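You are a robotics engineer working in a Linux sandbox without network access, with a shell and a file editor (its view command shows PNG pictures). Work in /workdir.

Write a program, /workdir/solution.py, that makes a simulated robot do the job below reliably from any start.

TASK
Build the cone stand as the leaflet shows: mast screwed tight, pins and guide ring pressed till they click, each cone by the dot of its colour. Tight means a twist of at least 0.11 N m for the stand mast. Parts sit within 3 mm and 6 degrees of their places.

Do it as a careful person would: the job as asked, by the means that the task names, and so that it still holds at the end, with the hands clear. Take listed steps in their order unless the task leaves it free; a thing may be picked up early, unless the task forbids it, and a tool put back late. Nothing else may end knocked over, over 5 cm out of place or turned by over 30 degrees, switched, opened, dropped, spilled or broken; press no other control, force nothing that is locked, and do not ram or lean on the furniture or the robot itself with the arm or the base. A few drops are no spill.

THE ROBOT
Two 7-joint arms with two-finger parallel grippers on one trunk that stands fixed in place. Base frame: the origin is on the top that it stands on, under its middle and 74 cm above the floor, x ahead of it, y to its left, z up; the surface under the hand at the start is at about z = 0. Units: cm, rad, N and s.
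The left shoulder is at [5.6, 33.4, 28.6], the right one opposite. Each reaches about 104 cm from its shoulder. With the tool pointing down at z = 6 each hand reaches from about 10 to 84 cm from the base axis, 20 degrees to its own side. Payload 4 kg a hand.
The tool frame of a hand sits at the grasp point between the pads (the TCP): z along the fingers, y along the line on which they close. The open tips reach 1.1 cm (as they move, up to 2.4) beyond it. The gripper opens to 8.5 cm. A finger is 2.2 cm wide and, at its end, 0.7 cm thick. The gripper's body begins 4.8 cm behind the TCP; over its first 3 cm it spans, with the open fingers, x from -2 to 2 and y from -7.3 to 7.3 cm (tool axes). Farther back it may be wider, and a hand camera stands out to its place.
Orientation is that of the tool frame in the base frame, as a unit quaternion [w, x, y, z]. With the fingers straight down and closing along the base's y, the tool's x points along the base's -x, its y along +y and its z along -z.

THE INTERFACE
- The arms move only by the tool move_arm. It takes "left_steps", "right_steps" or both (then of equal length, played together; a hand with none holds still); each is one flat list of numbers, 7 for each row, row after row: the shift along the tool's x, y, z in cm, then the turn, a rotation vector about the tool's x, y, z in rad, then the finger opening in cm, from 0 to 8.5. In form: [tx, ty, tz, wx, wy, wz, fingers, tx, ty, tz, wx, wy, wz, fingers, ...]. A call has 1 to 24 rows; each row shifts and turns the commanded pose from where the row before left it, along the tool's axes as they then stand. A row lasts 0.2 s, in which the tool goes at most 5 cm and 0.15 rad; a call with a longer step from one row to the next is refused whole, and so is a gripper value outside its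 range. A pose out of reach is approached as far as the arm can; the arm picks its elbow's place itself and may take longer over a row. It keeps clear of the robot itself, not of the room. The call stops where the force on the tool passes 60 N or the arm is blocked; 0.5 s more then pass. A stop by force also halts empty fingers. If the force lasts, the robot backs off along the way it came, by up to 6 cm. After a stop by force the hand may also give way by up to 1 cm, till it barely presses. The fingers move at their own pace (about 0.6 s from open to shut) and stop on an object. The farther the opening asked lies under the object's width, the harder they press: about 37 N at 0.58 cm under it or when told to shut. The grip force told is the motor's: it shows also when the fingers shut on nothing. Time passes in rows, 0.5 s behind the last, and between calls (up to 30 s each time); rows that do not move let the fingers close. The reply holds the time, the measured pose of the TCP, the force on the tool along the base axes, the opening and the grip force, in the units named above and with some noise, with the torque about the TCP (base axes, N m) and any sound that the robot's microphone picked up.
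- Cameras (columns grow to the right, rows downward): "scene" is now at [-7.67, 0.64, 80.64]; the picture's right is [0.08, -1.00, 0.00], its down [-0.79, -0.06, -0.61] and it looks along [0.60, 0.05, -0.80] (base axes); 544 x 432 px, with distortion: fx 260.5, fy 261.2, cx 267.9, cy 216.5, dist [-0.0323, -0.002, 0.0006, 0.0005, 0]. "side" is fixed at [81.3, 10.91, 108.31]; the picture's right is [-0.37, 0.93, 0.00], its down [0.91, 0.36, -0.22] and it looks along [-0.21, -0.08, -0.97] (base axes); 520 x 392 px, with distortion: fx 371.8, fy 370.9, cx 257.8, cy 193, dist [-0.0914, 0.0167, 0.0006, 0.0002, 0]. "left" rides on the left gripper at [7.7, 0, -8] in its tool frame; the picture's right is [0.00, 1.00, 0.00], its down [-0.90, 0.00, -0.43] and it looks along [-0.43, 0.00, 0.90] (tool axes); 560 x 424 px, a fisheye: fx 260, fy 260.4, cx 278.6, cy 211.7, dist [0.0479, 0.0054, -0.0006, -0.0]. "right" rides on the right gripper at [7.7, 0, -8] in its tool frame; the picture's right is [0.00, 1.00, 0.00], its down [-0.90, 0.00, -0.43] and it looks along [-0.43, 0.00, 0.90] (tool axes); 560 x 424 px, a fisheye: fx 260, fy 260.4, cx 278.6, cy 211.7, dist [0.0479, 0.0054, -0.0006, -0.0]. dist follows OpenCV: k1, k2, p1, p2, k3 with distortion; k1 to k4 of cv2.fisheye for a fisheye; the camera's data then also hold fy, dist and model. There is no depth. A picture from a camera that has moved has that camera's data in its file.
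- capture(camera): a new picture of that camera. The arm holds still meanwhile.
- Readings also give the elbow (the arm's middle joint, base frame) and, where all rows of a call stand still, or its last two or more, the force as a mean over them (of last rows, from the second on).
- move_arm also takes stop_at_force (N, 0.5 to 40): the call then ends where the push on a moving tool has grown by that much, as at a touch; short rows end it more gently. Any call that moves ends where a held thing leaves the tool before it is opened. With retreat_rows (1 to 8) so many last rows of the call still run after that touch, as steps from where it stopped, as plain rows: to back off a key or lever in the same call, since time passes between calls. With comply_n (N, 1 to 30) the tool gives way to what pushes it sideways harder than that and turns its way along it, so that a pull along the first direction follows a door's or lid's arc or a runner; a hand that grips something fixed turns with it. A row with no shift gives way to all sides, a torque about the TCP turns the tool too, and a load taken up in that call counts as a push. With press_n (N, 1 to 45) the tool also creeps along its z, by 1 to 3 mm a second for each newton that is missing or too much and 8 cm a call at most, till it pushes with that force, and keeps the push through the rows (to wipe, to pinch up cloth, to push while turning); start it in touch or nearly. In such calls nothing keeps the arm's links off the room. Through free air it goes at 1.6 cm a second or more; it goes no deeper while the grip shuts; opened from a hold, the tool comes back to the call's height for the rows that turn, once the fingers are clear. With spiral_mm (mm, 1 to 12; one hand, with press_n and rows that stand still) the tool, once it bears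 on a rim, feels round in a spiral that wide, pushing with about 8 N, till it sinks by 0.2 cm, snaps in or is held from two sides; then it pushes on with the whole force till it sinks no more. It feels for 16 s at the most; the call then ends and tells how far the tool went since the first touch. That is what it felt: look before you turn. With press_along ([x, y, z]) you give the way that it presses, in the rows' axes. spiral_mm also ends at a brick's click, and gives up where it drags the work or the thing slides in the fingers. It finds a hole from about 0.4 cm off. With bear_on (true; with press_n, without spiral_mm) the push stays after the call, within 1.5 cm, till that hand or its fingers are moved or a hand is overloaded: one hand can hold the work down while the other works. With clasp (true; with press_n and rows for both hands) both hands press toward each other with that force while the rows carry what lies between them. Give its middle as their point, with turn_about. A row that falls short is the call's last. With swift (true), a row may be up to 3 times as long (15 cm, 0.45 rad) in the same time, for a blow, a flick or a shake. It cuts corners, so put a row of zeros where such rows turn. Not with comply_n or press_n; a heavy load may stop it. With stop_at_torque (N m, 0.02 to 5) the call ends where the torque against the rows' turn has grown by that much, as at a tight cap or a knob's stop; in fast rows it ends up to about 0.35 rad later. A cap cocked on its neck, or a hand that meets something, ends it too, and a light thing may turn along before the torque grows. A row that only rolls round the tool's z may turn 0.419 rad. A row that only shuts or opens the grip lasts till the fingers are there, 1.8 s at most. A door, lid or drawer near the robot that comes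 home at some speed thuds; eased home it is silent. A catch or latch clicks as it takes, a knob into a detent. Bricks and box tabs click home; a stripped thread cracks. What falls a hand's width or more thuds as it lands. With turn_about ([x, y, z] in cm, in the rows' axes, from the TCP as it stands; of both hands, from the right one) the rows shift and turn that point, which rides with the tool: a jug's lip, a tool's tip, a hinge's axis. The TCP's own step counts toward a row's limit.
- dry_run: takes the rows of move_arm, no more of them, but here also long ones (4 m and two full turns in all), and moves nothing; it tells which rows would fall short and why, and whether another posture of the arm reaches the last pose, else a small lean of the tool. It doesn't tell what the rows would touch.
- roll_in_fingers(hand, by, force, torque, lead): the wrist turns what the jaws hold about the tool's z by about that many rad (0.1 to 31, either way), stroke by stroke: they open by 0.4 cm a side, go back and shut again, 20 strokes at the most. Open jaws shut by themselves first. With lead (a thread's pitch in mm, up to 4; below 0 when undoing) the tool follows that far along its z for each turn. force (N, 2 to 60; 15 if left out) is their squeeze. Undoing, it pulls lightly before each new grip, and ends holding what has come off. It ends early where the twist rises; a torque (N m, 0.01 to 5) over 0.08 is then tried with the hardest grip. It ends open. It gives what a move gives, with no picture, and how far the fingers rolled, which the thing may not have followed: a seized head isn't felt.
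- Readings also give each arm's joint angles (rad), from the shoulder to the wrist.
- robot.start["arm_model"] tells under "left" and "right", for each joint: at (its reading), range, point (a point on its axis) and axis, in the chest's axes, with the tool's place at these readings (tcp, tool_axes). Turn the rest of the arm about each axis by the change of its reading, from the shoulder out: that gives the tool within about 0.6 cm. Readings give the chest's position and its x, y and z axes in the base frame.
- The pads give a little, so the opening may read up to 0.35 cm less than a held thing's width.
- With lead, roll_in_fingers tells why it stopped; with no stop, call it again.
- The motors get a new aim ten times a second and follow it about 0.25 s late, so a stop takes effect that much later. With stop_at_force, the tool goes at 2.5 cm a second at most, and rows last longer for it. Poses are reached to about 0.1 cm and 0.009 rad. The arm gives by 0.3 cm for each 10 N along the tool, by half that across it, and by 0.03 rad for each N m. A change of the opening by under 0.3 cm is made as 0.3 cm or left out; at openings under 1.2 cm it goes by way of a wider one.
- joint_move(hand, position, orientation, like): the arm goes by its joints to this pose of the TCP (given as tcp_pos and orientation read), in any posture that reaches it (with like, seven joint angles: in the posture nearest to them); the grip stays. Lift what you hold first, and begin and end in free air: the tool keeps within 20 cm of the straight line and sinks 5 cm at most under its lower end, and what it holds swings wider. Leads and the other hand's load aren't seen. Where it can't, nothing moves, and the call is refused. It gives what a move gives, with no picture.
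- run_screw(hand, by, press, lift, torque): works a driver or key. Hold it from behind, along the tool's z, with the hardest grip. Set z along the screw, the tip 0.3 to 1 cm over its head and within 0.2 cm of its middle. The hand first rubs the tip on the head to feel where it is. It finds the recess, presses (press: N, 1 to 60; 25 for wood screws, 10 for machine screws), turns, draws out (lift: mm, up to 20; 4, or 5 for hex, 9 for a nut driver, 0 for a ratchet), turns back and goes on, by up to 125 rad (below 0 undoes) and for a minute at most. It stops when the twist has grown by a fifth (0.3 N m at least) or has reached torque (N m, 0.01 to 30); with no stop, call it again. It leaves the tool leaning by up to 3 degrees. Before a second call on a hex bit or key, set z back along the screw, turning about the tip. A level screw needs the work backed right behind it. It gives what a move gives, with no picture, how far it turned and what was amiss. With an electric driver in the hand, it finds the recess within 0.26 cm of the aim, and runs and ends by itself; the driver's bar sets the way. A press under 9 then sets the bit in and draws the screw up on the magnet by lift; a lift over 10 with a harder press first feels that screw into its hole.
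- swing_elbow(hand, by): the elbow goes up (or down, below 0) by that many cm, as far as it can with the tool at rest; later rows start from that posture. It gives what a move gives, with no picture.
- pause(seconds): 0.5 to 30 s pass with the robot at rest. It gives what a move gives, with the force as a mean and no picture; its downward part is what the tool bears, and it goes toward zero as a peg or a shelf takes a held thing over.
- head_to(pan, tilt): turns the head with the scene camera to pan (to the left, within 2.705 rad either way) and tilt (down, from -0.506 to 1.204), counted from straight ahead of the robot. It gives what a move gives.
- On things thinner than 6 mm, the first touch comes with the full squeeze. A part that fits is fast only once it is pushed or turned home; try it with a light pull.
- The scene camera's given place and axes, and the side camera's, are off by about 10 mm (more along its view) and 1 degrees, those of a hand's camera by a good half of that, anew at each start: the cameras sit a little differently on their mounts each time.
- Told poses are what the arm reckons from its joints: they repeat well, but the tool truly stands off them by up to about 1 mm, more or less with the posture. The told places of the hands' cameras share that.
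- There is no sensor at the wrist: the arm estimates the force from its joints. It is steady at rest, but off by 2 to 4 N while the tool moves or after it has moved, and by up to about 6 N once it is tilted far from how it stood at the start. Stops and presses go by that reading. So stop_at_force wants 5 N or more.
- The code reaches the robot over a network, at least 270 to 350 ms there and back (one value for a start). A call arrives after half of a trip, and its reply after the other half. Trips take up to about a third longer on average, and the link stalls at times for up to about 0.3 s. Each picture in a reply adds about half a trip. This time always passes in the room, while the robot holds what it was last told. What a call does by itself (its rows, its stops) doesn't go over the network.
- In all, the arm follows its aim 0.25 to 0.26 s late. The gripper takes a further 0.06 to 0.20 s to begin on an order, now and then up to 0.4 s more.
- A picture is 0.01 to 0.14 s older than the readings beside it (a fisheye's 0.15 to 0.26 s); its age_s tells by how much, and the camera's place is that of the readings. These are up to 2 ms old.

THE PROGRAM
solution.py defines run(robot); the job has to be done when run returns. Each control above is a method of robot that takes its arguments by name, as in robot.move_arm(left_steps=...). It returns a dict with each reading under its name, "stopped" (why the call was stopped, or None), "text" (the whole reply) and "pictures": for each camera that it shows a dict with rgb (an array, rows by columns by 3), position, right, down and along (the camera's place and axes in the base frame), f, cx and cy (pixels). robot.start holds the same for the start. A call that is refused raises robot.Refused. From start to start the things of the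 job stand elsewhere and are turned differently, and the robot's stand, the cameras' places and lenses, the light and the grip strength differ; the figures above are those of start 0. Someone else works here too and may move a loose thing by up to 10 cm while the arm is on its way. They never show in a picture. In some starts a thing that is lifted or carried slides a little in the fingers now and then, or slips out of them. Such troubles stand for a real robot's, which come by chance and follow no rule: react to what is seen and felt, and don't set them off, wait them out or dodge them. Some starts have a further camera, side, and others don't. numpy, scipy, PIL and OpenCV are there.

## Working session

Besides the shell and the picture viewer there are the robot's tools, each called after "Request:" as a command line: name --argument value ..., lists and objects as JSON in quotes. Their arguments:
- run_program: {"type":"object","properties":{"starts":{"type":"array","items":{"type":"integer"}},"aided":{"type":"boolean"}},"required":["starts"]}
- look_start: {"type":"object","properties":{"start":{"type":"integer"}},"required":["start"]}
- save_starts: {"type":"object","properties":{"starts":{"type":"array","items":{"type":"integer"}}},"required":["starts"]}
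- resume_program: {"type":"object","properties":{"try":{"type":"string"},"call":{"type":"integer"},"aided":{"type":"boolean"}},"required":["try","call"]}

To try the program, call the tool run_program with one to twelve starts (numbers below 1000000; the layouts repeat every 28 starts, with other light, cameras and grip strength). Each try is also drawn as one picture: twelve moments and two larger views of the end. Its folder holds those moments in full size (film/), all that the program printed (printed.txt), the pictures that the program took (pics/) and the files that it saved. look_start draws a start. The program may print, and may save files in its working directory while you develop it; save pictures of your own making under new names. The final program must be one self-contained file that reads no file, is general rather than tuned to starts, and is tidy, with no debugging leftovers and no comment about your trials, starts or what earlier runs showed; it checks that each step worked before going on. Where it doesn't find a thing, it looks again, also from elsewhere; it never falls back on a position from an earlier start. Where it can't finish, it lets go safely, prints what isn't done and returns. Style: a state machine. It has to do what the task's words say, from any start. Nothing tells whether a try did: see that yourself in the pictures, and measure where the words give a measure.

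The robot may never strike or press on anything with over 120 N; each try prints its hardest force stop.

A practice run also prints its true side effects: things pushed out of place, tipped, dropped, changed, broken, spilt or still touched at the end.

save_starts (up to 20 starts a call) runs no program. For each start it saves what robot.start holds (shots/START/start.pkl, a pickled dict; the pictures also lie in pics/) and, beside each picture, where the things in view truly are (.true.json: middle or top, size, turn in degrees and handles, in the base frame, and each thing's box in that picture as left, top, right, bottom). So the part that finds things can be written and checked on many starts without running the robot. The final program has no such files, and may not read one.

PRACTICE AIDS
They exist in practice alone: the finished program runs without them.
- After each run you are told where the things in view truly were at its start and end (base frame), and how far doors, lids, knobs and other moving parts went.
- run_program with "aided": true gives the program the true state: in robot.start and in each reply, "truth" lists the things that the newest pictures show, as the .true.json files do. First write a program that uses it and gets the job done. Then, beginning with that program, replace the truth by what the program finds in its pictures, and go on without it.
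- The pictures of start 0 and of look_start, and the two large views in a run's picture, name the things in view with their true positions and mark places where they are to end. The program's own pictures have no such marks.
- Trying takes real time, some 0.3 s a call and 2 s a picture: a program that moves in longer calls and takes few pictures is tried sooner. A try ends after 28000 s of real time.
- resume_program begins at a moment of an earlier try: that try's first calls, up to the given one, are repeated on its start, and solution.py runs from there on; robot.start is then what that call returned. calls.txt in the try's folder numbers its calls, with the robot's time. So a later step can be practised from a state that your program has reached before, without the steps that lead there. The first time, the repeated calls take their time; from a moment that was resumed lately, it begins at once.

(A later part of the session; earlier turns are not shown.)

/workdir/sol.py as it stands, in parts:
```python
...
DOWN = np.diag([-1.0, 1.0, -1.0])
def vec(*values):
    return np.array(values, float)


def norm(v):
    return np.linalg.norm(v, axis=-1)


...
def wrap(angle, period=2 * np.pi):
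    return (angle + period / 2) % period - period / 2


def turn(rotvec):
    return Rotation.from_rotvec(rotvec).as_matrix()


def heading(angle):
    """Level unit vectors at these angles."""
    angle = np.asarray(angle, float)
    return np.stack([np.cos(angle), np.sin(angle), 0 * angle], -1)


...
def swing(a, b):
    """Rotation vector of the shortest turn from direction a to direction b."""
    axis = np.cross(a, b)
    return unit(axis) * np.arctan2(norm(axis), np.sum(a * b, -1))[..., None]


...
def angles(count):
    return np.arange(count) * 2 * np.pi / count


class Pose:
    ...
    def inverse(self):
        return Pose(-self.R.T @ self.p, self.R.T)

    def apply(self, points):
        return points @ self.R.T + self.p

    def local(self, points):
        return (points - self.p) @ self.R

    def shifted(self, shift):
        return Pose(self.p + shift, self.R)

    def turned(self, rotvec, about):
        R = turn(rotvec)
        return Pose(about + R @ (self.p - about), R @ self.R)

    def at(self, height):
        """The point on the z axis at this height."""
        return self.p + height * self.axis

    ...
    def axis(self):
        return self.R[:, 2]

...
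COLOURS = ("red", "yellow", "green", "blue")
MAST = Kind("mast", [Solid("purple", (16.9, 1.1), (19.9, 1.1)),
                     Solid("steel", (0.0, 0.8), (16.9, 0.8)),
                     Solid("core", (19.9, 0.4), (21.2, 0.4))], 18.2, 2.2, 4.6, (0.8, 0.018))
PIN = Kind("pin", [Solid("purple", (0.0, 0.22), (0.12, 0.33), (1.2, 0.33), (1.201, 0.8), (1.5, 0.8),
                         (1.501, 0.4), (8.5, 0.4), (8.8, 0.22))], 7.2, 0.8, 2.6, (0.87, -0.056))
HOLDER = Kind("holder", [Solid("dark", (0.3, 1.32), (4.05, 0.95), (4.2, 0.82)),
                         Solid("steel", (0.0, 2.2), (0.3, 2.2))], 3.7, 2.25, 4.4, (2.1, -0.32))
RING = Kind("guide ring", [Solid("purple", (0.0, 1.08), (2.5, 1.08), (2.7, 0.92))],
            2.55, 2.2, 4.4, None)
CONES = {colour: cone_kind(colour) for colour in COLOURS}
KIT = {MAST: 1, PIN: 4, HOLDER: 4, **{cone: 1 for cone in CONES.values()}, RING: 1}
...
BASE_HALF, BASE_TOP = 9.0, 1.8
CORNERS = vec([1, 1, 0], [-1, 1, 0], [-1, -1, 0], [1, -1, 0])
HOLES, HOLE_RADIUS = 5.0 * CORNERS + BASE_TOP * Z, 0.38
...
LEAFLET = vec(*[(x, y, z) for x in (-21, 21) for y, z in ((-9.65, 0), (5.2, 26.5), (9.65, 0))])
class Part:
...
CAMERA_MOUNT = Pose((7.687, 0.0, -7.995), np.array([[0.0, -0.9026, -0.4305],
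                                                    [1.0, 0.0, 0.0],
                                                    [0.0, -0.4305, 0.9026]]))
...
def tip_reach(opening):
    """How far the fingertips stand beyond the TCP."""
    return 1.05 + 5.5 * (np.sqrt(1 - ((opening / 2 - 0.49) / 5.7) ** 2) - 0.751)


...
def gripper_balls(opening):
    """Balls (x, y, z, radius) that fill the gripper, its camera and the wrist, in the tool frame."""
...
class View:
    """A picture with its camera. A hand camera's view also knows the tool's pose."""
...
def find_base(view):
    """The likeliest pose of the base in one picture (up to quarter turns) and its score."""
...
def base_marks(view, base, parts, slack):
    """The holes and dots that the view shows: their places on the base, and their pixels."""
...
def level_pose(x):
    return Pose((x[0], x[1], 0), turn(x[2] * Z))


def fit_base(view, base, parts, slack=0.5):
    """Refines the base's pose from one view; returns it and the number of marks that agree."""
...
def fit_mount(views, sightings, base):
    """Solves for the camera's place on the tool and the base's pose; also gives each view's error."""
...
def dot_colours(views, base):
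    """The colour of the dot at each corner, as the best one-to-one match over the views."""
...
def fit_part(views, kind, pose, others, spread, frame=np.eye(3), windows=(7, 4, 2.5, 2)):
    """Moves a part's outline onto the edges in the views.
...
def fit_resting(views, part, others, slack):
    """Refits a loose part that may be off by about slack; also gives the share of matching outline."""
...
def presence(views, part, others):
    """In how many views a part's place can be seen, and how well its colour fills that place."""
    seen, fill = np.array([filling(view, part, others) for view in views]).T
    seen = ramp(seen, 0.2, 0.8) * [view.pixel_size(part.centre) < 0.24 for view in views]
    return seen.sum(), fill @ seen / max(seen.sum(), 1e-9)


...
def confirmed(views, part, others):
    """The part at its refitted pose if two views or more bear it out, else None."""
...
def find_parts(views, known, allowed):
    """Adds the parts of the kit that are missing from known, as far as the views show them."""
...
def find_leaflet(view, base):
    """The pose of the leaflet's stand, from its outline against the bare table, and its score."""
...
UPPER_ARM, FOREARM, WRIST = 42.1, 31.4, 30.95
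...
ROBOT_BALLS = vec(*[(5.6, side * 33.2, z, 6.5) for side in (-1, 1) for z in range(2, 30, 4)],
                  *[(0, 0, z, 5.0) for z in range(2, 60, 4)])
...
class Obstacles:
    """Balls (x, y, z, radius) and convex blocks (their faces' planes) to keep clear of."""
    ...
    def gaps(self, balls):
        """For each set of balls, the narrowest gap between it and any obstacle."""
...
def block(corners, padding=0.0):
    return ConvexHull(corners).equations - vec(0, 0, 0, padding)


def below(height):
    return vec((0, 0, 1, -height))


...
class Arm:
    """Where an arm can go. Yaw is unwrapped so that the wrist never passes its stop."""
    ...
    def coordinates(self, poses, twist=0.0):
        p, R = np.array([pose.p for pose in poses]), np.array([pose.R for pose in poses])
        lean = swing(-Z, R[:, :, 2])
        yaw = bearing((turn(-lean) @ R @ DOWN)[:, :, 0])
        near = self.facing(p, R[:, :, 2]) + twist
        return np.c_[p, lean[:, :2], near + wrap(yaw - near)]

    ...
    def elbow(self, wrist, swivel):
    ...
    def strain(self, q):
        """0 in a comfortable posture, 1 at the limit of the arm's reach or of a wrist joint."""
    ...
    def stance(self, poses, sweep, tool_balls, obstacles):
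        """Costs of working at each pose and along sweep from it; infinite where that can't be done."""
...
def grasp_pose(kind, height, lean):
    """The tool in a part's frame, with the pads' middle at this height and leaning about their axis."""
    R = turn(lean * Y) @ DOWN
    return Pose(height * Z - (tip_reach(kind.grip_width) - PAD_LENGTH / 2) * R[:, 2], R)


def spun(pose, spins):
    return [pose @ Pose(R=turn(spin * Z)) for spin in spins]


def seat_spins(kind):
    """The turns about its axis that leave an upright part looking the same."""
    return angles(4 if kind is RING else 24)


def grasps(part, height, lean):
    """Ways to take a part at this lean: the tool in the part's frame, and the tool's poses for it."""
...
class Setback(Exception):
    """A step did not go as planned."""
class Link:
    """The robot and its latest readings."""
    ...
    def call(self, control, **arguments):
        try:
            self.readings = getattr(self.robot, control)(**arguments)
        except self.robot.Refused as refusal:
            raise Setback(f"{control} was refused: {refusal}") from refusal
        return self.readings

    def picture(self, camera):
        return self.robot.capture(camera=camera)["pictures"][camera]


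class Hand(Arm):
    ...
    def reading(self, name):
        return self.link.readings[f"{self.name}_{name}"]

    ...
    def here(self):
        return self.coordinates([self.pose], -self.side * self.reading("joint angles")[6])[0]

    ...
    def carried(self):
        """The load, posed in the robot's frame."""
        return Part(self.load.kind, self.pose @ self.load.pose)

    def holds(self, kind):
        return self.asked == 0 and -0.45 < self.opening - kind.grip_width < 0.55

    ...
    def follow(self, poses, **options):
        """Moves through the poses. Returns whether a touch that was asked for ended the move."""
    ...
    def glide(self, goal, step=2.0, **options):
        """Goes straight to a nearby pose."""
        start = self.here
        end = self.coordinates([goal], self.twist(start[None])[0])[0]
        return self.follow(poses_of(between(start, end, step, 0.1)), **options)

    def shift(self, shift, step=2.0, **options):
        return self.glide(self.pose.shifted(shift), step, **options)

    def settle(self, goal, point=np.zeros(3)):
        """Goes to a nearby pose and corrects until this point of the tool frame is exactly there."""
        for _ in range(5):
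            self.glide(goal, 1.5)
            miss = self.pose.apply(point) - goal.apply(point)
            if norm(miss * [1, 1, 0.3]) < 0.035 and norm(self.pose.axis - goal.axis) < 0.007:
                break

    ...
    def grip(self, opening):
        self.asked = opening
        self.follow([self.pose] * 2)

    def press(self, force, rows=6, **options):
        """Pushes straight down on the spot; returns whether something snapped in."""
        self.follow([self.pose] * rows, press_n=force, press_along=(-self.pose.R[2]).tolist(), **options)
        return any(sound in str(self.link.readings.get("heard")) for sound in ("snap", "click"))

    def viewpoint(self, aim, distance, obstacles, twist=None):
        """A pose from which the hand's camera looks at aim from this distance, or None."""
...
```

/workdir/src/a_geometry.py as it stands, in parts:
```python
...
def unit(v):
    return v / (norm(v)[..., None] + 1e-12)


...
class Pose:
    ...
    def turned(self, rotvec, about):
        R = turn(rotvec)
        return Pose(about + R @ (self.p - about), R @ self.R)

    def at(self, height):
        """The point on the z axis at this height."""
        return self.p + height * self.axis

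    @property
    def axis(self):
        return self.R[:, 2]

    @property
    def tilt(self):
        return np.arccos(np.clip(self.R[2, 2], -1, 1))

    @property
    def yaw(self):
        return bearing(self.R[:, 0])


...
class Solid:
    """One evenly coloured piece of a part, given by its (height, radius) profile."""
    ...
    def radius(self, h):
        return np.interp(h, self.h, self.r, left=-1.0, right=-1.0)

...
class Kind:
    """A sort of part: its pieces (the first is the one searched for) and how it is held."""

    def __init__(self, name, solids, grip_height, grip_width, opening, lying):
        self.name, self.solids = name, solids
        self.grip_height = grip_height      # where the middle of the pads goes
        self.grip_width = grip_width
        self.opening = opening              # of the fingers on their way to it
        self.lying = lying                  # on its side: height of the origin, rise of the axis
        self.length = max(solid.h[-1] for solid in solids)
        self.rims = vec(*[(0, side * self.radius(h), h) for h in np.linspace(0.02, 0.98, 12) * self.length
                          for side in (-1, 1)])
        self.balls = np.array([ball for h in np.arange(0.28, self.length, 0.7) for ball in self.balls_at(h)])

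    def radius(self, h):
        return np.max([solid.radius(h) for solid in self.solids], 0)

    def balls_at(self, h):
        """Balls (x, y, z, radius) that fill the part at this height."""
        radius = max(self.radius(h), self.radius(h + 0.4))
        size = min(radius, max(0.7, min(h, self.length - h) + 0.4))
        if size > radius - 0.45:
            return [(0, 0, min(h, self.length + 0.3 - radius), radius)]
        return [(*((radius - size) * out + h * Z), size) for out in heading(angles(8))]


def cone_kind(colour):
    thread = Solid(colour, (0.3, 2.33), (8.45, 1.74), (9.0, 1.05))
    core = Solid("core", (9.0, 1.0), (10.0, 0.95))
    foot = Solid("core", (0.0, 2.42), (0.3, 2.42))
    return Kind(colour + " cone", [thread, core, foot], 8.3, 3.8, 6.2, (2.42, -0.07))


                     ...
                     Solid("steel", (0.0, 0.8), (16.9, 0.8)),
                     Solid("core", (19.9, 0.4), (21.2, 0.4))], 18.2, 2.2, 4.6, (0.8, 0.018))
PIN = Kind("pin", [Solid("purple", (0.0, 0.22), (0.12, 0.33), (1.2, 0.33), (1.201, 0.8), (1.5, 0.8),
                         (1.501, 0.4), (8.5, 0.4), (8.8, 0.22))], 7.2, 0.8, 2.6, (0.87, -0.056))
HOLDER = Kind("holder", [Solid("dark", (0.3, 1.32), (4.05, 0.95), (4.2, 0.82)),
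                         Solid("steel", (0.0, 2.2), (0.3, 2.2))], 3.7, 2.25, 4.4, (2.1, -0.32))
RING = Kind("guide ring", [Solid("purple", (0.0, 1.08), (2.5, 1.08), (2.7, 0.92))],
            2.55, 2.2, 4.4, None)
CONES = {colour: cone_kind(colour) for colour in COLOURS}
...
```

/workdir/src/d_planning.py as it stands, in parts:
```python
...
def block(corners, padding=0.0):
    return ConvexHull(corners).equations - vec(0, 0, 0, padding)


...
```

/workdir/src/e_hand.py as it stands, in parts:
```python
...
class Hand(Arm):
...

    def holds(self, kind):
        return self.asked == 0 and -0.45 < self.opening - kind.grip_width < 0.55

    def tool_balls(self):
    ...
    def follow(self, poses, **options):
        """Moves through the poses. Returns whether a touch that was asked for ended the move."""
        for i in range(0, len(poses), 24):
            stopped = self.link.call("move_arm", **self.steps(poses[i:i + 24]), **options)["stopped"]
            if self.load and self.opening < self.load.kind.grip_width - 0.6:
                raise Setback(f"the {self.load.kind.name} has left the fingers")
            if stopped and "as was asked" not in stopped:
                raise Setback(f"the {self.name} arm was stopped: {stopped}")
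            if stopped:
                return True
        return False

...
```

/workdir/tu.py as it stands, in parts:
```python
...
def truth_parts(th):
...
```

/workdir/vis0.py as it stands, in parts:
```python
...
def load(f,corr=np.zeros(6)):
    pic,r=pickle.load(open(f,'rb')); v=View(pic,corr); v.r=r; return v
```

```bash
cd /workdir && cat > src/f_job.py <<'EOF'


# ---------------------------------------------------------------------------- the job

MAST_TORQUE = 0.22
THREAD_PITCH_MM = 1.25
SETBACKS_PER_PART = 6


class Slot:
    """Where a part belongs on the base: the heights of its lower end as it enters and once it is home."""

    def __init__(self, step, kind, place, entry, seat):
        self.step, self.kind, self.place, self.entry, self.seat = step, kind, place * [1, 1, 0], entry, seat

    def pose(self, base, height=None):
        return base @ Pose(self.place + (self.seat if height is None else height) * Z)

    def travel(self):
        """From the seat up to where the part hovers before it goes in."""
        return (self.entry + 2.2 - self.seat) * Z


def leaflet_slots(colours):
    return ([Slot(0, MAST, 0 * Z, 3.4, 2.3)]
            + [Slot(1, PIN, hole, BASE_TOP, 0.6) for hole in HOLES]
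            + [Slot(2, HOLDER, hole, 9.4, 2.1) for hole in HOLES]
            + [Slot(3, CONES[colour], hole, 9.4, 2.4) for hole, colour in zip(HOLES, colours)]
            + [Slot(4, RING, 0 * Z, 23.5, 22.2)])


class Bench:
    """What is known of the things on the table."""

    def __init__(self, hands):
        self.hands = hands
        self.base = self.leaflet = None
        self.parts = []
        self.unseen = 27.0                  # height of the tallest thing that may not be known yet

    def other(self, hand):
        return self.hands[self.hands[0] is hand]

    def obstacles(self, hand, without=None, floor=-9.0, other_parked=False, base=True):
        other = self.other(hand)
        body = (other.balls(other.coordinates([other.parking]), gripper_balls(8.5))[0]
                if other_parked else other.body())
        balls = [ROBOT_BALLS, body] + [part.balls for part in self.parts if part is not without]
        blocks = [below(max(floor, self.unseen))]
        if self.leaflet:
            blocks.append(block(self.leaflet.apply(LEAFLET), 1.5))
        if self.base and base:
            blocks.append(block(self.base.apply(np.vstack([BASE_HALF * CORNERS + z * Z for z in (0, BASE_TOP)]))))
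        return Obstacles(balls, blocks)

    def travel(self, hand, goal):
        hand.travel(goal, self.obstacles(hand, floor=2.0))

    def park(self, hand):
        if norm(hand.pose.p - hand.parking.p) > 2:
            self.travel(hand, hand.parking)

    def look_at(self, aim, distance, hand=None, twist=None):
        """A hand camera's view of a point, or None if no hand can get there."""
        for hand in [hand] if hand else sorted(self.hands, key=lambda hand: norm(hand.shoulder - aim)):
            pose = hand.viewpoint(aim, distance, self.obstacles(hand, floor=5.0, other_parked=True), twist)
            if pose:
                if norm((self.other(hand).pose.p - pose.p)[:2]) < 38:
                    self.park(self.other(hand))
                self.travel(hand, pose)
                return hand.look()
        return None

    def beside_leaflet(self, point):
        return self.leaflet is None or np.any(abs(self.leaflet.local(point)[:2]) > [21, 9.65])

    def loose(self):
        return [part for part in self.parts if part.slot is None]

    def others(self, part):
        return [other for other in self.parts if other is not part]

    def move_base(self, base):
        for part in self.parts:
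            if part.slot:
                part.pose = base @ self.base.inverse() @ part.pose
        self.base = base

    def track_base(self, view, covers=()):
        """Refits the base in a view; returns whether it was seen there."""
        base, agree = fit_base(view, self.base, self.parts + list(covers))
        if agree >= 2:
            self.move_base(base)
        return agree >= 2

    def spot_base(self, view):
        """The base as this view alone shows it, turned as nearly as can be like the known one."""
        base, score = find_base(view)
        yaw = self.base.yaw + wrap(base.yaw - self.base.yaw, np.pi / 2)
        return level_pose([*base.p[:2], yaw]) if score > 0.35 else None

    def update(self, views):
        """Drops the loose parts that are no longer in their places, and searches for what is missing."""
        for part in self.loose():
            others = self.others(part)
            if presence(views, part, others)[0] > 1.5:
                again = confirmed(views, part, others)
                self.parts = others + [again] if again else others
        self.parts = find_parts(views, self.parts, self.beside_leaflet)

    def complete(self):
        return len(self.parts) + sum(bool(hand.load) for hand in self.hands) >= sum(KIT.values())


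class Plan:
    """How a part is taken, and for the mast also how it is passed to the other hand."""

    def __init__(self, cost, part, hand, grasp, pick, passing=None):
        self.cost, self.part, self.hand, self.grasp, self.pick = cost, part, hand, grasp, pick
        self.passing = passing              # the tool poses of the giver and of the taker


def cheapest(costs, options):
    return (costs.min(), options[costs.argmin()]) if len(options) else (np.inf, None)


def approach_rise(part, grasp):
    """From the grasp up to where the fingertips are above the part."""
    top = (part.balls[:, 2] + part.balls[:, 3]).max()
    return max(top + 3.4 - (part.pose @ grasp).p[2], 3.5) * Z if part.upright else 6.0 * Z


def placing(bench, hand, slot, grasp):
    """The cost and tool pose of seating a part that is held like this, with the best turn about its axis."""
    kind = slot.kind
    poses = [pose @ grasp for pose in spun(slot.pose(bench.base), seat_spins(kind))]
    balls = np.vstack([gripper_balls(kind.grip_width), gripper_balls(kind.opening)])
    costs = hand.stance(poses, slot.travel(), balls, bench.obstacles(hand, other_parked=True))
    if kind is MAST:
        costs += abs(hand.twist(hand.coordinates(poses)) - 1.8)
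    return cheapest(costs, poses)


def pickings(bench, hand, part, height, lean):
    """Cost, grasp and tool pose of each way in which a hand can take a part at this lean."""
    balls = np.vstack([gripper_balls(part.kind.grip_width), gripper_balls(part.kind.opening)])
    obstacles = bench.obstacles(hand, without=part, other_parked=True)
    for grasp, poses in grasps(part, height, lean):
        cost, pose = cheapest(hand.stance(poses, approach_rise(part, grasp), balls, obstacles), poses)
        if np.isfinite(cost):
            yield cost, grasp, pose


def direct_plan(bench, slot, parts):
    """The easiest way to bring one of these parts to the slot in a single grasp."""
    best = None
    for lean in sorted(np.arange(-1.25, 1.3, 0.125), key=abs):
        if best and best.cost < 4 * abs(lean):
            break
        for hand, part in itertools.product(bench.hands, parts):
            for cost, grasp, pick in pickings(bench, hand, part, part.kind.grip_height, lean):
                cost += 4 * abs(lean)
                if not best or cost < best.cost:
                    cost += placing(bench, hand, slot, grasp)[0]
                if cost < (best.cost if best else np.inf):
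                    best = Plan(cost, part, hand, grasp, pick)
    return best


def passing_poses(bench, giver, grasp, kind):
    """The cost and both tools' poses for passing a part on, its top leaning toward the taker."""
    taker, best = bench.other(giver), (np.inf, None)
    second = grasp_pose(kind, kind.grip_height, 0.0)
    for x, y, z, veer in itertools.product((52, 44, 58), (6, -4, 14), (19, 25), (0, -0.5, 0.5)):
        slant = turn((veer + taker.side * np.pi / 2) * Z) @ turn(np.pi / 4 * Y)
        frame = Pose(vec(x, y * giver.side, z) - grasp.p[2] * slant[:, 2], slant)
        gives = [pose @ grasp for pose in spun(frame, [0, np.pi])]
        give = min(gives, key=lambda pose: pose.axis[2])
        cost = giver.stance([give], -7 * give.axis, gripper_balls(kind.opening),
                            bench.obstacles(giver, floor=6.0, other_parked=True))[0]
        if cost < best[0]:
            obstacles = bench.obstacles(taker, floor=6.0, other_parked=True)
            obstacles.balls = np.vstack([obstacles.balls, giver.balls(giver.coordinates([give]), gripper_balls(kind.opening))[0]])
            takes = [pose @ second for pose in spun(frame, angles(12))]
            costs = taker.stance(takes, 5 * frame.axis, gripper_balls(kind.opening), obstacles)
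            extra, take = cheapest(costs + 0.3 * abs(taker.twist(taker.coordinates(takes)) - 1), takes)
            if cost + extra < best[0]:
                best = (cost + extra, (give, take))
        if best[0] < 1.2:
            break
    return best


def passing_plan(bench, slot, part):
    """One hand takes the lying mast by its middle, the other takes it over by its head."""
    options = [(cost + 3 * abs(lean - np.pi / 2), giver, grasp, pick)
               for giver in bench.hands
               if np.isfinite(placing(bench, bench.other(giver), slot, grasp_pose(MAST, MAST.grip_height, 0.0))[0])
               for lean in np.pi / 2 + vec(0, -0.2, 0.2, -0.4, 0.4, 0.6)
               for cost, grasp, pick in pickings(bench, giver, part, 10.2, lean)]
    for cost, giver, grasp, pick in sorted(options, key=lambda option: option[0]):
        extra, passing = passing_poses(bench, giver, grasp, MAST)
        if passing:
            return Plan(cost + extra, part, giver, grasp, pick, passing)
    return None


class Job:
    """The state machine. Each state does one step, checks it and returns the next state."""

    def __init__(self, robot):
        self.link = Link(robot)
        self.hands = [Hand(self.link, name) for name in ("left", "right")]
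        self.bench = Bench(self.hands)
        self.slots = self.slot = self.plan = self.hand = self.overview = self.focus = None
        self.views = []
        self.setbacks = 0

    def run(self):
        state = self.overlook
        while state:
            try:
                state = state()
            except Setback as setback:
                print(f"{state.__name__}: {setback}")
                self.setbacks += 1
                state = self.recover if self.setbacks <= SETBACKS_PER_PART else self.give_up

    def open_slots(self):
        filled = [part.slot for part in self.bench.parts]
        return [slot for slot in self.slots if slot not in filled]

    # ---- finding things

    def overlook(self):
        """Moves the arms out of the head camera's way and finds the base and the leaflet."""
        for hand in self.hands:
            hand.shift(max(32 - hand.pose.p[2], 0) * Z)
        for hand in self.hands:
            self.bench.park(hand)
        for pan, tilt in ((0, 1.05), (0.45, 0.9), (-0.45, 0.9)):
            self.link.call("head_to", pan=pan, tilt=tilt)
            view = View(self.link.picture("scene"))
            base, score = find_base(view)
            leaflet, match = find_leaflet(view, base)
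            if score > 0.4 and match > 0.4:
                self.overview, self.bench.base, self.bench.leaflet = view, base, leaflet
                self.bench.unseen = 10.5
                return self.calibrate
        raise Setback("the base and the leaflet are not to be seen")

    def calibrate(self):
        """Finds each hand camera's place on its tool, and the base's pose, from views of the base."""
        bench, self.views = self.bench, []
        rough = bench.base
        for hand in self.hands:
            views, sightings = [], []
            for twist, distance in ((0, 28), (-1.9, 25), (0.2, 24), (1.9, 26)):
                view = bench.look_at(bench.base.p, distance, hand, twist)
                base = view and bench.spot_base(view)
                if base:
                    bench.base = fit_base(view, base, [])[0]
                    views.append(view)
                    sightings.append(base_marks(view, bench.base, [], 0.4))
            if sum(len(marks) >= 4 for marks, _ in sightings) < 3:
                raise Setback(f"the {hand.name} camera does not make out the base")
            hand.mount, bench.base, errors = fit_mount(views, sightings, bench.base)
            if max(errors) > 1.0:
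                raise Setback("the views of the base do not agree")
            for view in views:
                view.remount(hand.mount)
            self.views += views
        eye = self.overview.camera.p
        self.overview.camera = self.overview.camera.turned(swing(rough.p - eye, bench.base.p - eye), eye)
        bench.leaflet = find_leaflet(self.overview, bench.base)[0]
        self.slots = leaflet_slots(dot_colours(self.views, bench.base))
        return self.survey

    def survey(self):
        """Looks over the table, outward from the focus, until every part is accounted for."""
        bench = self.bench
        focus = bench.base.p if self.focus is None else self.focus
        aims = [vec(x, y, 0) for x in (24, 48, 72) for y in (-46, -23, 0, 23, 46)]
        aims = sorted(filter(bench.beside_leaflet, aims), key=lambda aim: norm(aim - focus))
        batches = [[(aim, None) for aim in sorted(aims[i:i + 5], key=bearing)] for i in range(0, len(aims), 5)]
        if self.focus is not None:
            batches.insert(0, [(focus, twist) for twist in (-1.5, 0, 1.5)])
        views, self.views = self.views, []
        for batch in batches:
            views += filter(None, [bench.look_at(aim, 34, twist=twist) for aim, twist in batch])
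            bench.update(views)
            if bench.complete():
                break
        bench.unseen = -9.0
        return self.choose

    # ---- fetching a part

    def choose(self):
        """Picks the next slot in the leaflet's order, and a part and a grasp for it."""
        slots = self.open_slots()
        if not slots:
            return self.finish
        slots = [slot for slot in slots if slot.step == slots[0].step]
        for slot in sorted(slots, key=lambda slot: -norm(slot.pose(self.bench.base).p)):
            parts = [part for part in self.bench.loose() if part.kind is slot.kind]
            if parts:
                self.plan = (passing_plan(self.bench, slot, parts[0]) if slot.kind is MAST
                             else direct_plan(self.bench, slot, parts))
                if self.plan:
                    self.slot, self.hand, self.focus = slot, self.plan.hand, self.plan.part.centre
                    return self.approach
        raise Setback(f"no {slots[0].kind.name} is found within reach")

    def approach(self):
        """Goes above the part and makes sure that it and its neighbours are where they were seen."""
        bench, hand, plan = self.bench, self.hand, self.plan
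        bench.park(bench.other(hand))
        hand.asked = plan.part.kind.opening
        bench.travel(hand, plan.pick.shifted(approach_rise(plan.part, plan.grasp)))
        view, others = hand.look(), bench.others(plan.part)
        part, share = fit_resting([view], plan.part, others, 0.3)
        if share < 0.4 or presence([view], part, others)[1] < 0.4:
            bench.parts = others
            raise Setback(f"the {part.kind.name} is not where it was")
        plan.pick = part.pose @ plan.part.pose.inverse() @ plan.pick
        plan.part.pose = part.pose
        return self.grasp

    def grasp(self):
        hand, plan = self.hand, self.plan
        kind, rise = plan.part.kind, approach_rise(plan.part, plan.grasp)
        hand.glide(plan.pick.shifted(rise))
        if hand.glide(plan.pick.shifted(0.15 * Z), 0.5, stop_at_force=9):
            raise Setback(f"the fingers met something on their way to the {kind.name}")
        hand.settle(plan.pick)
        hand.grip(0)
        if not hand.holds(kind):
            raise Setback(f"the fingers closed to {hand.opening} cm, not on the {kind.name}")
        self.bench.parts.remove(plan.part)
        held = hand.pose.inverse() @ plan.part.pose
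        hand.load = Part(kind, held.shifted(-held.at(norm(held.p) if plan.passing else kind.grip_height)[1] * Y))
        hand.shift(rise, 1.2)
        return self.hand_over if plan.passing else self.carry

    def check_load(self, hand, views, slack=1.0):
        """Refits the held part's pose in the fingers."""
        kind, tool = hand.load.kind, next(view.tool for view in views if view.hand is hand)
        spread = vec(0.1, 0.02, 0.1, 0.006, 0.02, 0.03 if kind is RING else 1e-3) * slack
        part, share = fit_part(views, kind, tool @ hand.load.pose, self.bench.parts, spread, tool.R)
        if share < 0.35:
            raise Setback(f"the {kind.name} is not in the fingers as it was taken")
        hand.load.pose = tool.inverse() @ part.pose

    def hand_over(self):
        bench, giver, taker = self.bench, self.hand, self.bench.other(self.hand)
        give, take = self.plan.passing
        bench.travel(giver, give)
        taker.asked = MAST.opening
        bench.travel(taker, take.shifted(-5.5 * take.axis))
        self.check_load(giver, [giver.look(), taker.look()], 2)
        mast = giver.carried.pose
        take = take.turned(swing(-take.axis, mast.axis), take.p)
        take = Pose(mast.at(grasp_pose(MAST, MAST.grip_height, 0.0).p[2]), take.R)
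        taker.glide(take.shifted(-5.5 * take.axis))
        if taker.glide(take, 0.5, stop_at_force=9):
            raise Setback("the fingers met the mast's head")
        taker.settle(take)
        taker.grip(0)
        if not taker.holds(MAST):
            raise Setback("the second hand missed the mast")
        taker.load, giver.load = Part(MAST, taker.pose.inverse() @ giver.carried.pose), None
        self.hand = taker
        giver.grip(MAST.opening)
        giver.shift(-6 * giver.pose.axis)
        self.check_load(taker, [giver.look(), taker.look()], 2)
        return self.carry

    # ---- building it in

    def carry(self):
        bench, hand = self.bench, self.hand
        bench.park(bench.other(hand))
        cost, pose = placing(bench, hand, self.slot, hand.load.pose.inverse())
        if np.isinf(cost):
            raise Setback(f"the {self.slot.kind.name} can't be brought to its place in this grasp")
        bench.travel(hand, pose.shifted(self.slot.travel()))
        return self.steady if self.slot.kind is MAST else self.align

    def steady(self):
        """The free hand pins the base down with its fingertips, so that it doesn't turn with the mast."""
        bench, helper = self.bench, self.bench.other(self.hand)
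        poses = []
        for angle, veer, roll in itertools.product(angles(4), (0, -0.6, 0.6), (-np.pi / 2, np.pi / 2, 0)):
            R = bench.base.R @ turn((angle + veer) * Z) @ turn(0.55 * Y) @ turn(roll * Z) @ DOWN
            tip = bench.base.apply(7.3 * heading(angle) + BASE_TOP * Z)
            poses.append(Pose(tip + 0.6 * Z - tip_reach(0) * R[:, 2], R))
        obstacles = bench.obstacles(helper, base=False)
        rolling = vec(*[(*(bench.base.p + z * Z), 10.0) for z in (27, 32, 37)])
        obstacles.balls = np.vstack([obstacles.balls, rolling])
        cost, pose = cheapest(helper.stance(poses, 4 * Z, gripper_balls(0), obstacles), poses)
        if np.isinf(cost):
            raise Setback("the free hand can't reach the base")
        helper.asked = 0
        bench.travel(helper, pose.shifted(3.5 * Z))
        if not helper.shift(-4.5 * Z, 0.3, stop_at_force=6):
            raise Setback("the free hand does not meet the base")
        helper.press(12, 8, bear_on=True)
        return self.align

    def tool_for(self, height):
        """The tool pose nearest to the present one that holds the part over its slot at this height."""
        hand, goal = self.hand, self.slot.pose(self.bench.base, height)
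        part = hand.carried.pose
        part = Pose(goal.p, turn(swing(part.axis, goal.axis)) @ part.R)
        if self.slot.kind is RING:
            part = part.turned(wrap(goal.yaw - part.yaw, np.pi / 2) * goal.axis, part.p)
        return part @ hand.load.pose.inverse()

    def align(self):
        """Measures the part and the base in one picture and brings the part right over its slot."""
        hand, slot = self.hand, self.slot
        view = hand.look()
        self.check_load(hand, [view])
        if not self.bench.track_base(view, [hand.carried]):
            raise Setback("the base is not where it was")
        hand.glide(self.tool_for(slot.entry + 1.5))
        hand.settle(self.tool_for(slot.entry + 0.4), hand.load.pose.p)
        return self.insert

    def height(self):
        return self.bench.base.local(self.hand.carried.pose.p)[2]

    def lower(self):
        """Lowers the part until it bears on something."""
        for force in (6, 8, 10):
            before = self.height()
            self.hand.shift((self.slot.seat - 0.4 - before) * self.bench.base.axis, 0.3, stop_at_force=force)
            if self.height() < self.slot.seat + 0.9 or self.height() > before - 0.7:
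                break

    def insert(self):
        hand, slot = self.hand, self.slot
        self.lower()
        if self.height() > slot.entry - 0.25:
            hand.press(10, spiral_mm=4)
            self.lower()
        if self.height() > slot.seat + 1.0:
            raise Setback(f"the {slot.kind.name} does not go in")
        return {MAST: self.screw, PIN: self.click, RING: self.click}.get(slot.kind, self.release)

    def click(self):
        for force in (16, 24, 31, 38, 45):
            if self.hand.press(force):
                return self.release
        raise Setback(f"the {self.slot.kind.name} does not click")

    def screw(self):
        """Starts the thread without letting go, then rolls the mast down until it is tight."""
        hand = self.hand
        start = hand.pose
        rows = int((hand.twist(hand.here[None])[0] + 1.8) / 0.25)
        hand.follow([start @ Pose(R=turn(0.25 * (i + 1) * Z)) for i in range(rows)], press_n=8)
        hand.load, rolled = None, 0.25 * rows
        for _ in range(8):
            reply = self.link.call("roll_in_fingers", hand=hand.name, by=8, lead=THREAD_PITCH_MM, torque=MAST_TORQUE)
            rolled += reply["fingers rolled"]
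            if "torque" in str(reply["stopped"]):
                hand.asked = hand.opening
                return self.release
        raise Setback("the mast does not get tight")

    def release(self):
        bench, hand, slot = self.bench, self.hand, self.slot
        part = Part(slot.kind, hand.carried.pose if slot.kind is RING else slot.pose(bench.base))
        hand.load = None
        hand.grip(slot.kind.opening)
        top = slot.pose(bench.base).at(slot.kind.length)[2]
        hand.shift((top + 3.6 - hand.pose.p[2]) * Z, 1.5)
        if slot.kind is MAST:
            bench.other(hand).shift(4 * Z)
        part.slot = slot
        bench.parts.append(part)
        return self.verify

    def verify(self):
        bench, slot = self.bench, self.slot
        view, part = self.hand.look(), bench.parts[-1]
        bench.track_base(view)
        fitted, share = fit_part([view], slot.kind, part.pose, bench.others(part), [0.04, 0.04, 0.3, 0.01, 0.01, 0.02])
        miss = slot.pose(bench.base).local(fitted.pose.p)
        print(f"{slot.kind.name}: {norm(miss):.2f} cm from its place")
        if share < 0.3 or norm(miss) > 0.3:
            bench.parts.remove(part)
            self.focus = part.centre
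            raise Setback(f"the {slot.kind.name} is not home")
        self.setbacks = 0
        return self.choose

    # ---- ending, and what follows a setback

    def recover(self):
        if self.slots is None:
            return self.calibrate if self.overview else self.overlook
        for hand in self.hands:
            if hand.load and not hand.holds(hand.load.kind):
                hand.load, self.focus = None, hand.pose.p * [1, 1, 0]
        if self.hand and self.hand.load:
            self.hand.shift(max(self.slot.entry + 2.2 - self.height(), 1) * Z)
            return self.carry
        for hand in self.hands:
            if hand.pose.p[2] < 25:
                hand.grip(max(hand.opening + 1.5, 3))
                hand.shift(5 * Z)
        return self.survey

    def give_up(self):
        print("Not done:", ", ".join(slot.kind.name for slot in self.open_slots()) if self.slots else "everything")
        return None

    def finish(self):
        for hand in self.hands:
            self.bench.park(hand)
        print("The cone stand is built.")
        return None


def run(robot):
    Job(robot).run()
EOF
cat > dev_tail.py <<'EOF'


# ======== development only
import pickle, time, traceback
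class Recorder:
    def __init__(s, robot):
        s.r = robot; s.start = robot.start; s.Refused = robot.Refused; s.log = [('start', {}, robot.start)]; s.t = 0
    def __getattr__(s, name):
        def f(**kw):
            try:
                r = getattr(s.r, name)(**kw)
            except s.Refused as e:
                s.log.append((name, kw, 'REFUSED ' + str(e))); print('REFUSED', name, e); raise
            s.log.append((name, kw, r)); s.t = r.get('time_s', s.t)
            if r.get('stopped') or r.get('heard'): print(f'      [{len(s.log)-1}] {name}', {k: v for k, v in kw.items() if 'steps' not in k and 'along' not in k}, str(r.get('stopped'))[:75], r.get('heard'))
            if name == 'dry_run' and 'fall short' in r['text']: print('      dry', r['text'][:200])
            return r
        return f
def P3(v): return np.round(v, 2).tolist()
def deg(R): return np.round(np.degrees(Rotation.from_matrix(R).as_rotvec()), 1).tolist()
def instrument(rec):
    def wrap_state(name):
        f = getattr(Job, name)
        def g(self):
            t = time.process_time()
            try: return f(self)
            finally:
                h = self.hand; b = self.bench; info = ''
                if name == 'choose' and self.plan: p = self.plan; info = f'{p.part.kind.name} at {P3(p.part.centre)} {p.hand.name} cost {p.cost:.1f} lean {np.degrees(np.pi-p.grasp.tilt):.0f} -> {P3(self.slot.pose(b.base).p)}'
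                if name in ('overlook', 'calibrate') and b.base: info = f'base {P3(b.base.p)} {np.degrees(b.base.yaw):.1f} leaflet {P3(b.leaflet.p)} {np.degrees(b.leaflet.yaw):.0f}'
                if name == 'survey': info = ' | '.join(f'{p.kind.name[:4]} {np.round(p.centre,1).tolist()}' + ('' if p.upright else 'L') for p in b.loose())
                if name == 'approach': info = f'{P3(self.plan.part.centre)}'
                if name in ('grasp', 'hand_over', 'align') and h.load: info = f'op {h.opening} in hand {P3(h.load.pose.p)} axis {np.round(h.load.pose.axis,3).tolist()} base {P3(b.base.p)} {np.degrees(b.base.yaw):.1f}'
                if name in ('insert', 'click') and h.load: info = f'height {self.height():.2f} off {P3(self.slot.pose(b.base).local(h.carried.pose.p))} F {h.reading("contact_force")}'
                print(f'{rec.t:6.0f}s [{len(rec.log)-1}] cpu {time.process_time()-t:4.1f} {name} {info}')
        g.__name__ = name
        setattr(Job, name, g)
    for n in 'overlook calibrate survey choose approach grasp hand_over carry steady align insert click screw release verify recover give_up finish set_down inspect relocate'.split():
        if hasattr(Job, n): wrap_state(n)
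    fp = fit_part
    def fit_logged(views, kind, pose, *a, **k):
        part, share = fp(views, kind, pose, *a, **k)
        caller = traceback.extract_stack()[-2].name
        if caller != 'fit_resting' or len(views) == 1: print(f'      fit {caller} {kind.name} share {share:.2f} moved {P3(part.pose.at(kind.grip_height)-pose.at(kind.grip_height))} {deg(part.pose.R@pose.R.T)}')
        return part, share
    globals()['fit_part'] = fit_logged
def run(robot):
    rec = Recorder(robot); instrument(rec)
    try: Job(rec).run()
    except Exception: traceback.print_exc(file=__import__('sys').stdout)
    finally:
        if not getattr(robot, 'offline', False): pickle.dump(rec.log, open('log.pkl', 'wb'))
EOF
cat > build.sh <<'EOF'
cd /workdir; cat src/[a-z]_*.py > sol.py; cat sol.py dev_tail.py > dev.py
EOF
cat > mock.py <<'EOF'
"""kinematic mock with vision replaced by the truth: tests planning on the layouts"""
import sys, dev as S, numpy as np, tu
from dev import *
class Refused(Exception): pass
class Mock:
    offline=True; Refused=Refused
    def __init__(s,d):
        s.start=d; s.state=dict(d); s.pose={h:Pose(d[h+'_tcp_pos'],tu.qR(d[h+'_orientation'])) for h in('left','right')}; s.t=0; s.job=None
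        s.tw={h:-Arm(h).side*d[h+'_joint angles'][6] for h in s.pose}; s.rows=0; s.calls=0
    def read(s,**extra):
        r=dict(s.state); r.update(stopped=None,text='',time_s=s.t)
        for h,p in s.pose.items():
            a=Arm(h); r[h+'_tcp_pos']=p.p.copy(); r[h+'_orientation']=np.roll(Rotation.from_matrix(p.R).as_quat(),1)
            r[h+'_joint angles']=[0]*6+[-a.side*s.tw[h]]; r[h+'_elbow']=a.elbow(p.at(-WRIST)[None],0.4)[0]
        r.update(extra); return r
    def move_arm(s,**kw):
        s.calls+=1
        for h in s.pose:
            for row in np.reshape(kw.get(h+'_steps',[]),(-1,7)):
                assert norm(row[:3])<=5 and (norm(row[3:6])<=0.15 or (norm(row[3:5])<1e-3 and abs(row[5])<.41)),row
                s.pose[h]=s.pose[h]@Pose(row[:3],turn(row[3:6])); s.t+=0.2; s.rows+=1
                a=Arm(h); s.tw[h]=a.twist(a.coordinates([s.pose[h]],s.tw[h]))[0]
                j=s.job; hand=[x for x in j.hands if x.name==h][0]
                s.state[h+'_opening']=row[6] if row[6]>0 else (0 if j.hand is not hand and hand.load is None and j.hand.load and j.hand is not j.plan.hand else 1.6 if j.slot.kind is MAST and j.plan.hand is hand else j.slot.kind.grip_width)
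        s.t+=0.8
        stop='as was asked' if kw.get('stop_at_force')==6 else None
        return s.read(stopped=stop,heard='snap' if kw.get('press_n',0)>20 else None)
    def dry_run(s,**kw): return {'text':'ok'}
    def head_to(s,**kw): return s.read()
    def roll_in_fingers(s,**kw): return s.read(**{'fingers rolled':20,'stopped':'torque'})
    def capture(s,camera): return {'pictures':{camera:s.start['pictures'][camera]}}
def go(n,verbose):
    d,V,th=tu.start(n); T=[t for t in th if 'base' in t['name']][0]
    base=level_pose([*T['centre'][:2],np.radians(T['yaw'])])
    names={k.name:k for k in KIT}
    parts=[Part(names[p.kind.name],Pose(p.pose.p,p.pose.R)) for p in tu.truth_parts(th)]
    v=V['scene']; b,_=tu.find_base(v); v.camera=v.camera.turned(swing(b.p-v.camera.p,base.p-v.camera.p),v.camera.p); leaf=tu.find_leaflet(v,b)[0]; leaf=Pose(leaf.p,leaf.R)
    S.find_base=lambda v:(base,1); S.find_leaflet=lambda v,b:(leaf,1); S.fit_base=lambda v,b,p,slack=0:(base,8)
    S.base_marks=lambda *a:(HOLES,None); S.fit_mount=lambda v,s,b:(CAMERA_MOUNT,b,[0]); S.dot_colours=lambda v,b:('blue','red','yellow','green')
    S.fit_part=lambda views,kind,pose,*a,**k:(Part(kind,pose),1); S.presence=lambda *a:(2,1)
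    def update(self,views):
        if not self.parts: self.parts=parts
    Bench.update=update
    def look(self):
        class Vw: 
            hand=self; tool=self.pose
            def remount(s,m): pass
        return Vw()
    Hand.look=look
    m=Mock(d); job=Job(m); m.job=job
    t=time.time(); log=[]
    ch=Job.choose
    def choose(self):
        r=ch(self)
        if r==self.approach: log.append(f"{self.plan.part.kind.name[:2]}{self.hand.name[0].upper()}{np.degrees(np.pi-self.plan.grasp.tilt):.0f}:{self.plan.cost:.1f}")
        return r
    Job.choose=choose; choose.__name__='choose'
    import io,contextlib
    buf=io.StringIO()
    with contextlib.redirect_stdout(buf): job.run()
    Job.choose=ch
    print(n,len(parts),f'cpu {time.time()-t:.0f} t {m.t:.0f} calls {m.calls}',' '.join(log))
    for l in buf.getvalue().split('\n'):
        if l and 'from its place' not in l and 'built' not in l: print('    ',l)
for n in (map(int,sys.argv[1:]) if sys.argv[1:] else range(28)): go(n,False)
EOF
sh build.sh; timeout 500 python mock.py 1
```

```text
1 14 cpu 3 t 108 calls 39 
     choose: no mast is found within reach
     choose: no mast is found within reach
     choose: no mast is found within reach
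     survey: the right hand finds no clear way to [ 43. -27.  24.]
     survey: the right hand finds no clear way to [ 43. -27.  24.]
     survey: the right hand finds no clear way to [ 43. -27.  24.]
     survey: the right hand finds no clear way to [ 43. -27.  24.]
     Not done: mast, pin, pin, pin, pin, holder, holder, holder, holder, blue cone, red cone, yellow cone, green cone, guide ring/workdir/dev.py:251: RuntimeWarning: invalid value encountered in sqrt
  return 1.05 + 5.5 * (np.sqrt(1 - ((opening / 2 - 0.49) / 5.7) ** 2) - 0.751)
```

```bash
cd /workdir && sed -i 's/hand.grip(max(hand.opening + 1.5, 3))/hand.grip(np.clip(hand.opening + 1.5, 3, 8.5))/' src/f_job.py && sh build.sh && cat > t11.py <<'EOF'
from tu import *
d,V,th=start(1); T=[t for t in th if 'base' in t['name']][0]
class R: start=d
job=Job(R); b=job.bench; b.base=level_pose([*T['centre'][:2],np.radians(T['yaw'])]); b.parts=truth_parts(th); b.unseen=-9; b.leaflet=level_pose([20,0,np.pi/2])
slots=leaflet_slots(COLOURS); mast=[p for p in b.parts if p.kind is MAST][0]; L,Rr=job.hands
print(placing(b,Rr,slots[0],grasp_pose(MAST,MAST.grip_height,0.0)))
for g,ps in grasps(mast,10.2,np.pi/2): print(g.p.round(2),ps[0].p.round(2),ps[0].axis.round(2))
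pk=list(pickings(b,L,mast,10.2,np.pi/2)); print([p[0] for p in pk])
print(passing_poses(b,L,pk[0][1],MAST))
EOF
python t11.py
```

```text
(np.float64(inf), <sol.Pose object at 0x7fc2c3359d90>)
[ 0.92  0.   10.2 ] [62.21 31.    3.02] [-0.  0. -1.]
[ 1.38  0.   10.2 ] [61.86 30.99  3.44] [ 0.25  0.   -0.97]
[ 1.38  0.   10.2 ] [62.55 31.01  3.44] [-0.25 -0.   -0.97]
[np.float64(0.35216659687666496), np.float64(0.38027202496066465), np.float64(0.2750376197255536)]
(np.float64(0.2755699267241327), (<sol.Pose object at 0x7fc2c335a270>, <sol.Pose object at 0x7fc2c3370530>))
```

```bash
cd /workdir && cat >> t11.py <<'EOF'
poses=[pose @ grasp_pose(MAST,MAST.grip_height,0.0) for pose in spun(slots[0].pose(b.base), seat_spins(MAST))]
q=Rr.coordinates(poses); print(q[:3].round(2), Rr.strain(q).round(1))
print(b.obstacles(Rr,other_parked=True).gaps(Rr.balls(q,gripper_balls(2.2))).round(1))
print(Rr.stance(poses,slots[0].travel(),gripper_balls(2.2),b.obstacles(Rr,other_parked=True)).round(1))
EOF
python t11.py | tail -12
```

```text
[ 1.38  0.   10.2 ] [61.86 30.99  3.44] [ 0.25  0.   -0.97]
[ 1.38  0.   10.2 ] [62.55 31.01  3.44] [-0.25 -0.   -0.97]
[np.float64(0.35216659687666496), np.float64(0.38027202496066465), np.float64(0.2750376197255536)]
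(np.float64(0.2755699267241327), (<sol.Pose object at 0x7fb13938a270>, <sol.Pose object at 0x7fb1393a0530>))
[[50.5   2.4  21.01  0.   -0.    1.47]
 [50.5   2.4  21.01  0.   -0.    1.73]
 [50.5   2.4  21.01  0.   -0.    1.99]] [0.7 0.4 0.  0.  0.  0.  0.  0.  0.  0.  0.  0.  0.  0.  0.  0.  0.1 0.4
 0.7 1.  1.4 1.7 1.3 1. ]
[0.2 0.2 0.2 0.2 0.2 0.2 0.2 0.2 0.2 0.2 0.2 0.2 0.2 0.2 0.2 0.2 0.2 0.2
 0.2 0.2 0.2 0.2 0.2 0.2]
[inf inf inf inf inf inf inf inf inf inf inf inf inf inf inf inf inf inf
 inf inf inf inf inf inf]
```

```bash
cd /workdir && python - <<'EOF'
s=open('src/d_planning.py').read()
s=s.replace('''    return ConvexHull(corners).equations - vec(0, 0, 0, padding)
''','''    """Planes along the faces of a convex body, and more of them that round off its edges."""
    faces = np.unique(ConvexHull(corners).equations[:, :3].round(4), axis=0)
    normals = np.vstack([faces, Z])
    sums = np.array([a + b + c for a, b, c in itertools.combinations_with_replacement(normals, 3)])
    normals = unit(sums[norm(sums) > 0.3])
    return np.c_[normals, -(corners @ normals.T).max(0) - padding]
''')
open('src/d_planning.py','w').write(s)
EOF
sh build.sh; timeout 500 python mock.py 1 0 8 17 23
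```

```text
1 14 cpu 4 t 233 calls 92 maL90:0.3 maL90:0.3 maL90:0.3 maL90:0.3 maL90:0.3 maL90:0.3 maL90:0.3
     grasp: the fingers closed to 1.6 cm, not on the mast
     grasp: the fingers closed to 1.6 cm, not on the mast
     grasp: the fingers closed to 1.6 cm, not on the mast
     grasp: the fingers closed to 1.6 cm, not on the mast
     grasp: the fingers closed to 1.6 cm, not on the mast
     grasp: the fingers closed to 1.6 cm, not on the mast
     grasp: the fingers closed to 1.6 cm, not on the mast
     Not done: mast, pin, pin, pin, pin, holder, holder, holder, holder, blue cone, red cone, yellow cone, green cone, guide ring
0 14 cpu 3 t 236 calls 93 maL90:0.5 maL90:0.5 maL90:0.5 maL90:0.5 maL90:0.5 maL90:0.5 maL90:0.5
     grasp: the fingers closed to 1.6 cm, not on the mast
     grasp: the fingers closed to 1.6 cm, not on the mast
     grasp: the fingers closed to 1.6 cm, not on the mast
     grasp: the fingers closed to 1.6 cm, not on the mast
     grasp: the fingers closed to 1.6 cm, not on the mast
     grasp: the fingers closed to 1.6 cm, not on the mast
     grasp: the fingers closed to 1.6 cm, not on the mast
     Not done: mast, pin, pin, pin, pin, holder, holder, holder, holder, blue cone, red cone, yellow cone, green cone, guide ring
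8 14 cpu 4 t 222 calls 85 maL90:0.6 maL90:0.6 maL90:0.6 maL90:0.6 maL90:0.6 maL90:0.6 maL90:0.6
     grasp: the fingers closed to 1.6 cm, not on the mast
     grasp: the fingers closed to 1.6 cm, not on the mast
     grasp: the fingers closed to 1.6 cm, not on the mast
     grasp: the fingers closed to 1.6 cm, not on the mast
     grasp: the fingers closed to 1.6 cm, not on the mast
     grasp: the fingers closed to 1.6 cm, not on the mast
     grasp: the fingers closed to 1.6 cm, not on the mast
     Not done: mast, pin, pin, pin, pin, holder, holder, holder, holder, blue cone, red cone, yellow cone, green cone, guide ring
17 14 cpu 4 t 226 calls 86 maL90:0.4 maL90:0.4 maL90:0.4 maL90:0.4 maL90:0.4 maL90:0.4 maL90:0.4
     grasp: the fingers closed to 1.6 cm, not on the mast
     grasp: the fingers closed to 1.6 cm, not on the mast
     grasp: the fingers closed to 1.6 cm, not on the mast
     grasp: the fingers closed to 1.6 cm, not on the mast
     grasp: the fingers closed to 1.6 cm, not on the mast
     grasp: the fingers closed to 1.6 cm, not on the mast
     grasp: the fingers closed to 1.6 cm, not on the mast
     Not done: mast, pin, pin, pin, pin, holder, holder, holder, holder, blue cone, red cone, yellow cone, green cone, guide ring
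23 14 cpu 14 t 331 calls 112 maR90:0.6 maR90:0.6 maR90:0.6 maR90:0.6 maR90:0.6 maR90:0.6 maR90:0.6
     grasp: the fingers closed to 1.6 cm, not on the mast
     grasp: the fingers closed to 1.6 cm, not on the mast
     grasp: the fingers closed to 1.6 cm, not on the mast
     grasp: the fingers closed to 1.6 cm, not on the mast
     grasp: the fingers closed to 1.6 cm, not on the mast
     grasp: the fingers closed to 1.6 cm, not on the mast
     grasp: the fingers closed to 1.6 cm, not on the mast
     Not done: mast, pin, pin, pin, pin, holder, holder, holder, holder, blue cone, red cone, yellow cone, green cone, guide ring
```

```bash
cd /workdir && python - <<'EOF'
s=open('src/a_geometry.py').read()
s=s.replace("def __init__(self, name, solids, grip_height, grip_width, opening, lying):","def __init__(self, name, solids, grip_height, opening, lying):")
s=s.replace("        self.grip_width = grip_width\n","        self.grip_width = self.width(grip_height)\n")
s=s.replace('''    def balls_at(self, h):''','''    def width(self, height):
        """What the fingers close to with the middle of the pads at this height."""
        return 2 * self.radius(height + np.linspace(-1.5, 1.5, 7)).max()

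    def balls_at(self, h):''')
s=s.replace("8.3, 3.8, 6.2,","8.3, 6.2,").replace("18.2, 2.2, 4.6,","18.2, 4.6,").replace("7.2, 0.8, 2.6,","7.2, 2.6,").replace("3.7, 2.25, 4.4,","3.7, 4.4,")
s=s.replace('''RING = Kind("guide ring", [Solid("purple", (0.0, 1.08), (2.5, 1.08), (2.7, 0.92))],
            2.55, 2.2, 4.4, None)''','''RING = Kind("guide ring", [Solid("purple", (0.0, 1.08), (2.5, 1.08), (2.7, 0.92))], 2.55, 4.4, None)''')
open('src/a_geometry.py','w').write(s)
s=open('src/e_hand.py').read()
s=s.replace('''    def holds(self, kind):
        return self.asked == 0 and -0.45 < self.opening - kind.grip_width < 0.55
''','''    @property
    def holding(self):
        return self.asked == 0 and self.opening > 0.4

    def closes_on(self, width):
        self.grip(0)
        return abs(self.opening - width) < 0.45
''')
s=s.replace("if self.load and self.opening < self.load.kind.grip_width - 0.6:","if self.load and not self.holding:")
open('src/e_hand.py','w').write(s)
s=open('src/f_job.py').read()
s=s.replace('''        hand.grip(0)
        if not hand.holds(kind):
''','''        height = MAST_MIDDLE if plan.passing else kind.grip_height
        if not hand.closes_on(kind.width(height)):
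''')
s=s.replace("held.at(norm(held.p) if plan.passing else kind.grip_height)","held.at(height)")
s=s.replace('''        taker.grip(0)
        if not taker.holds(MAST):
''','''        if not taker.closes_on(MAST.grip_width):
''')
s=s.replace("if hand.load and not hand.holds(hand.load.kind):","if hand.load and not hand.holding:")
s=s.replace("giver, part, 10.2, lean","giver, part, MAST_MIDDLE, lean").replace("MAST_TORQUE = 0.22\n","MAST_MIDDLE = 10.2\nMAST_TORQUE = 0.22\n")
open('src/f_job.py','w').write(s)
EOF
sh build.sh; timeout 500 python mock.py 1 0 8 17 23
```

```text
(no output)
```

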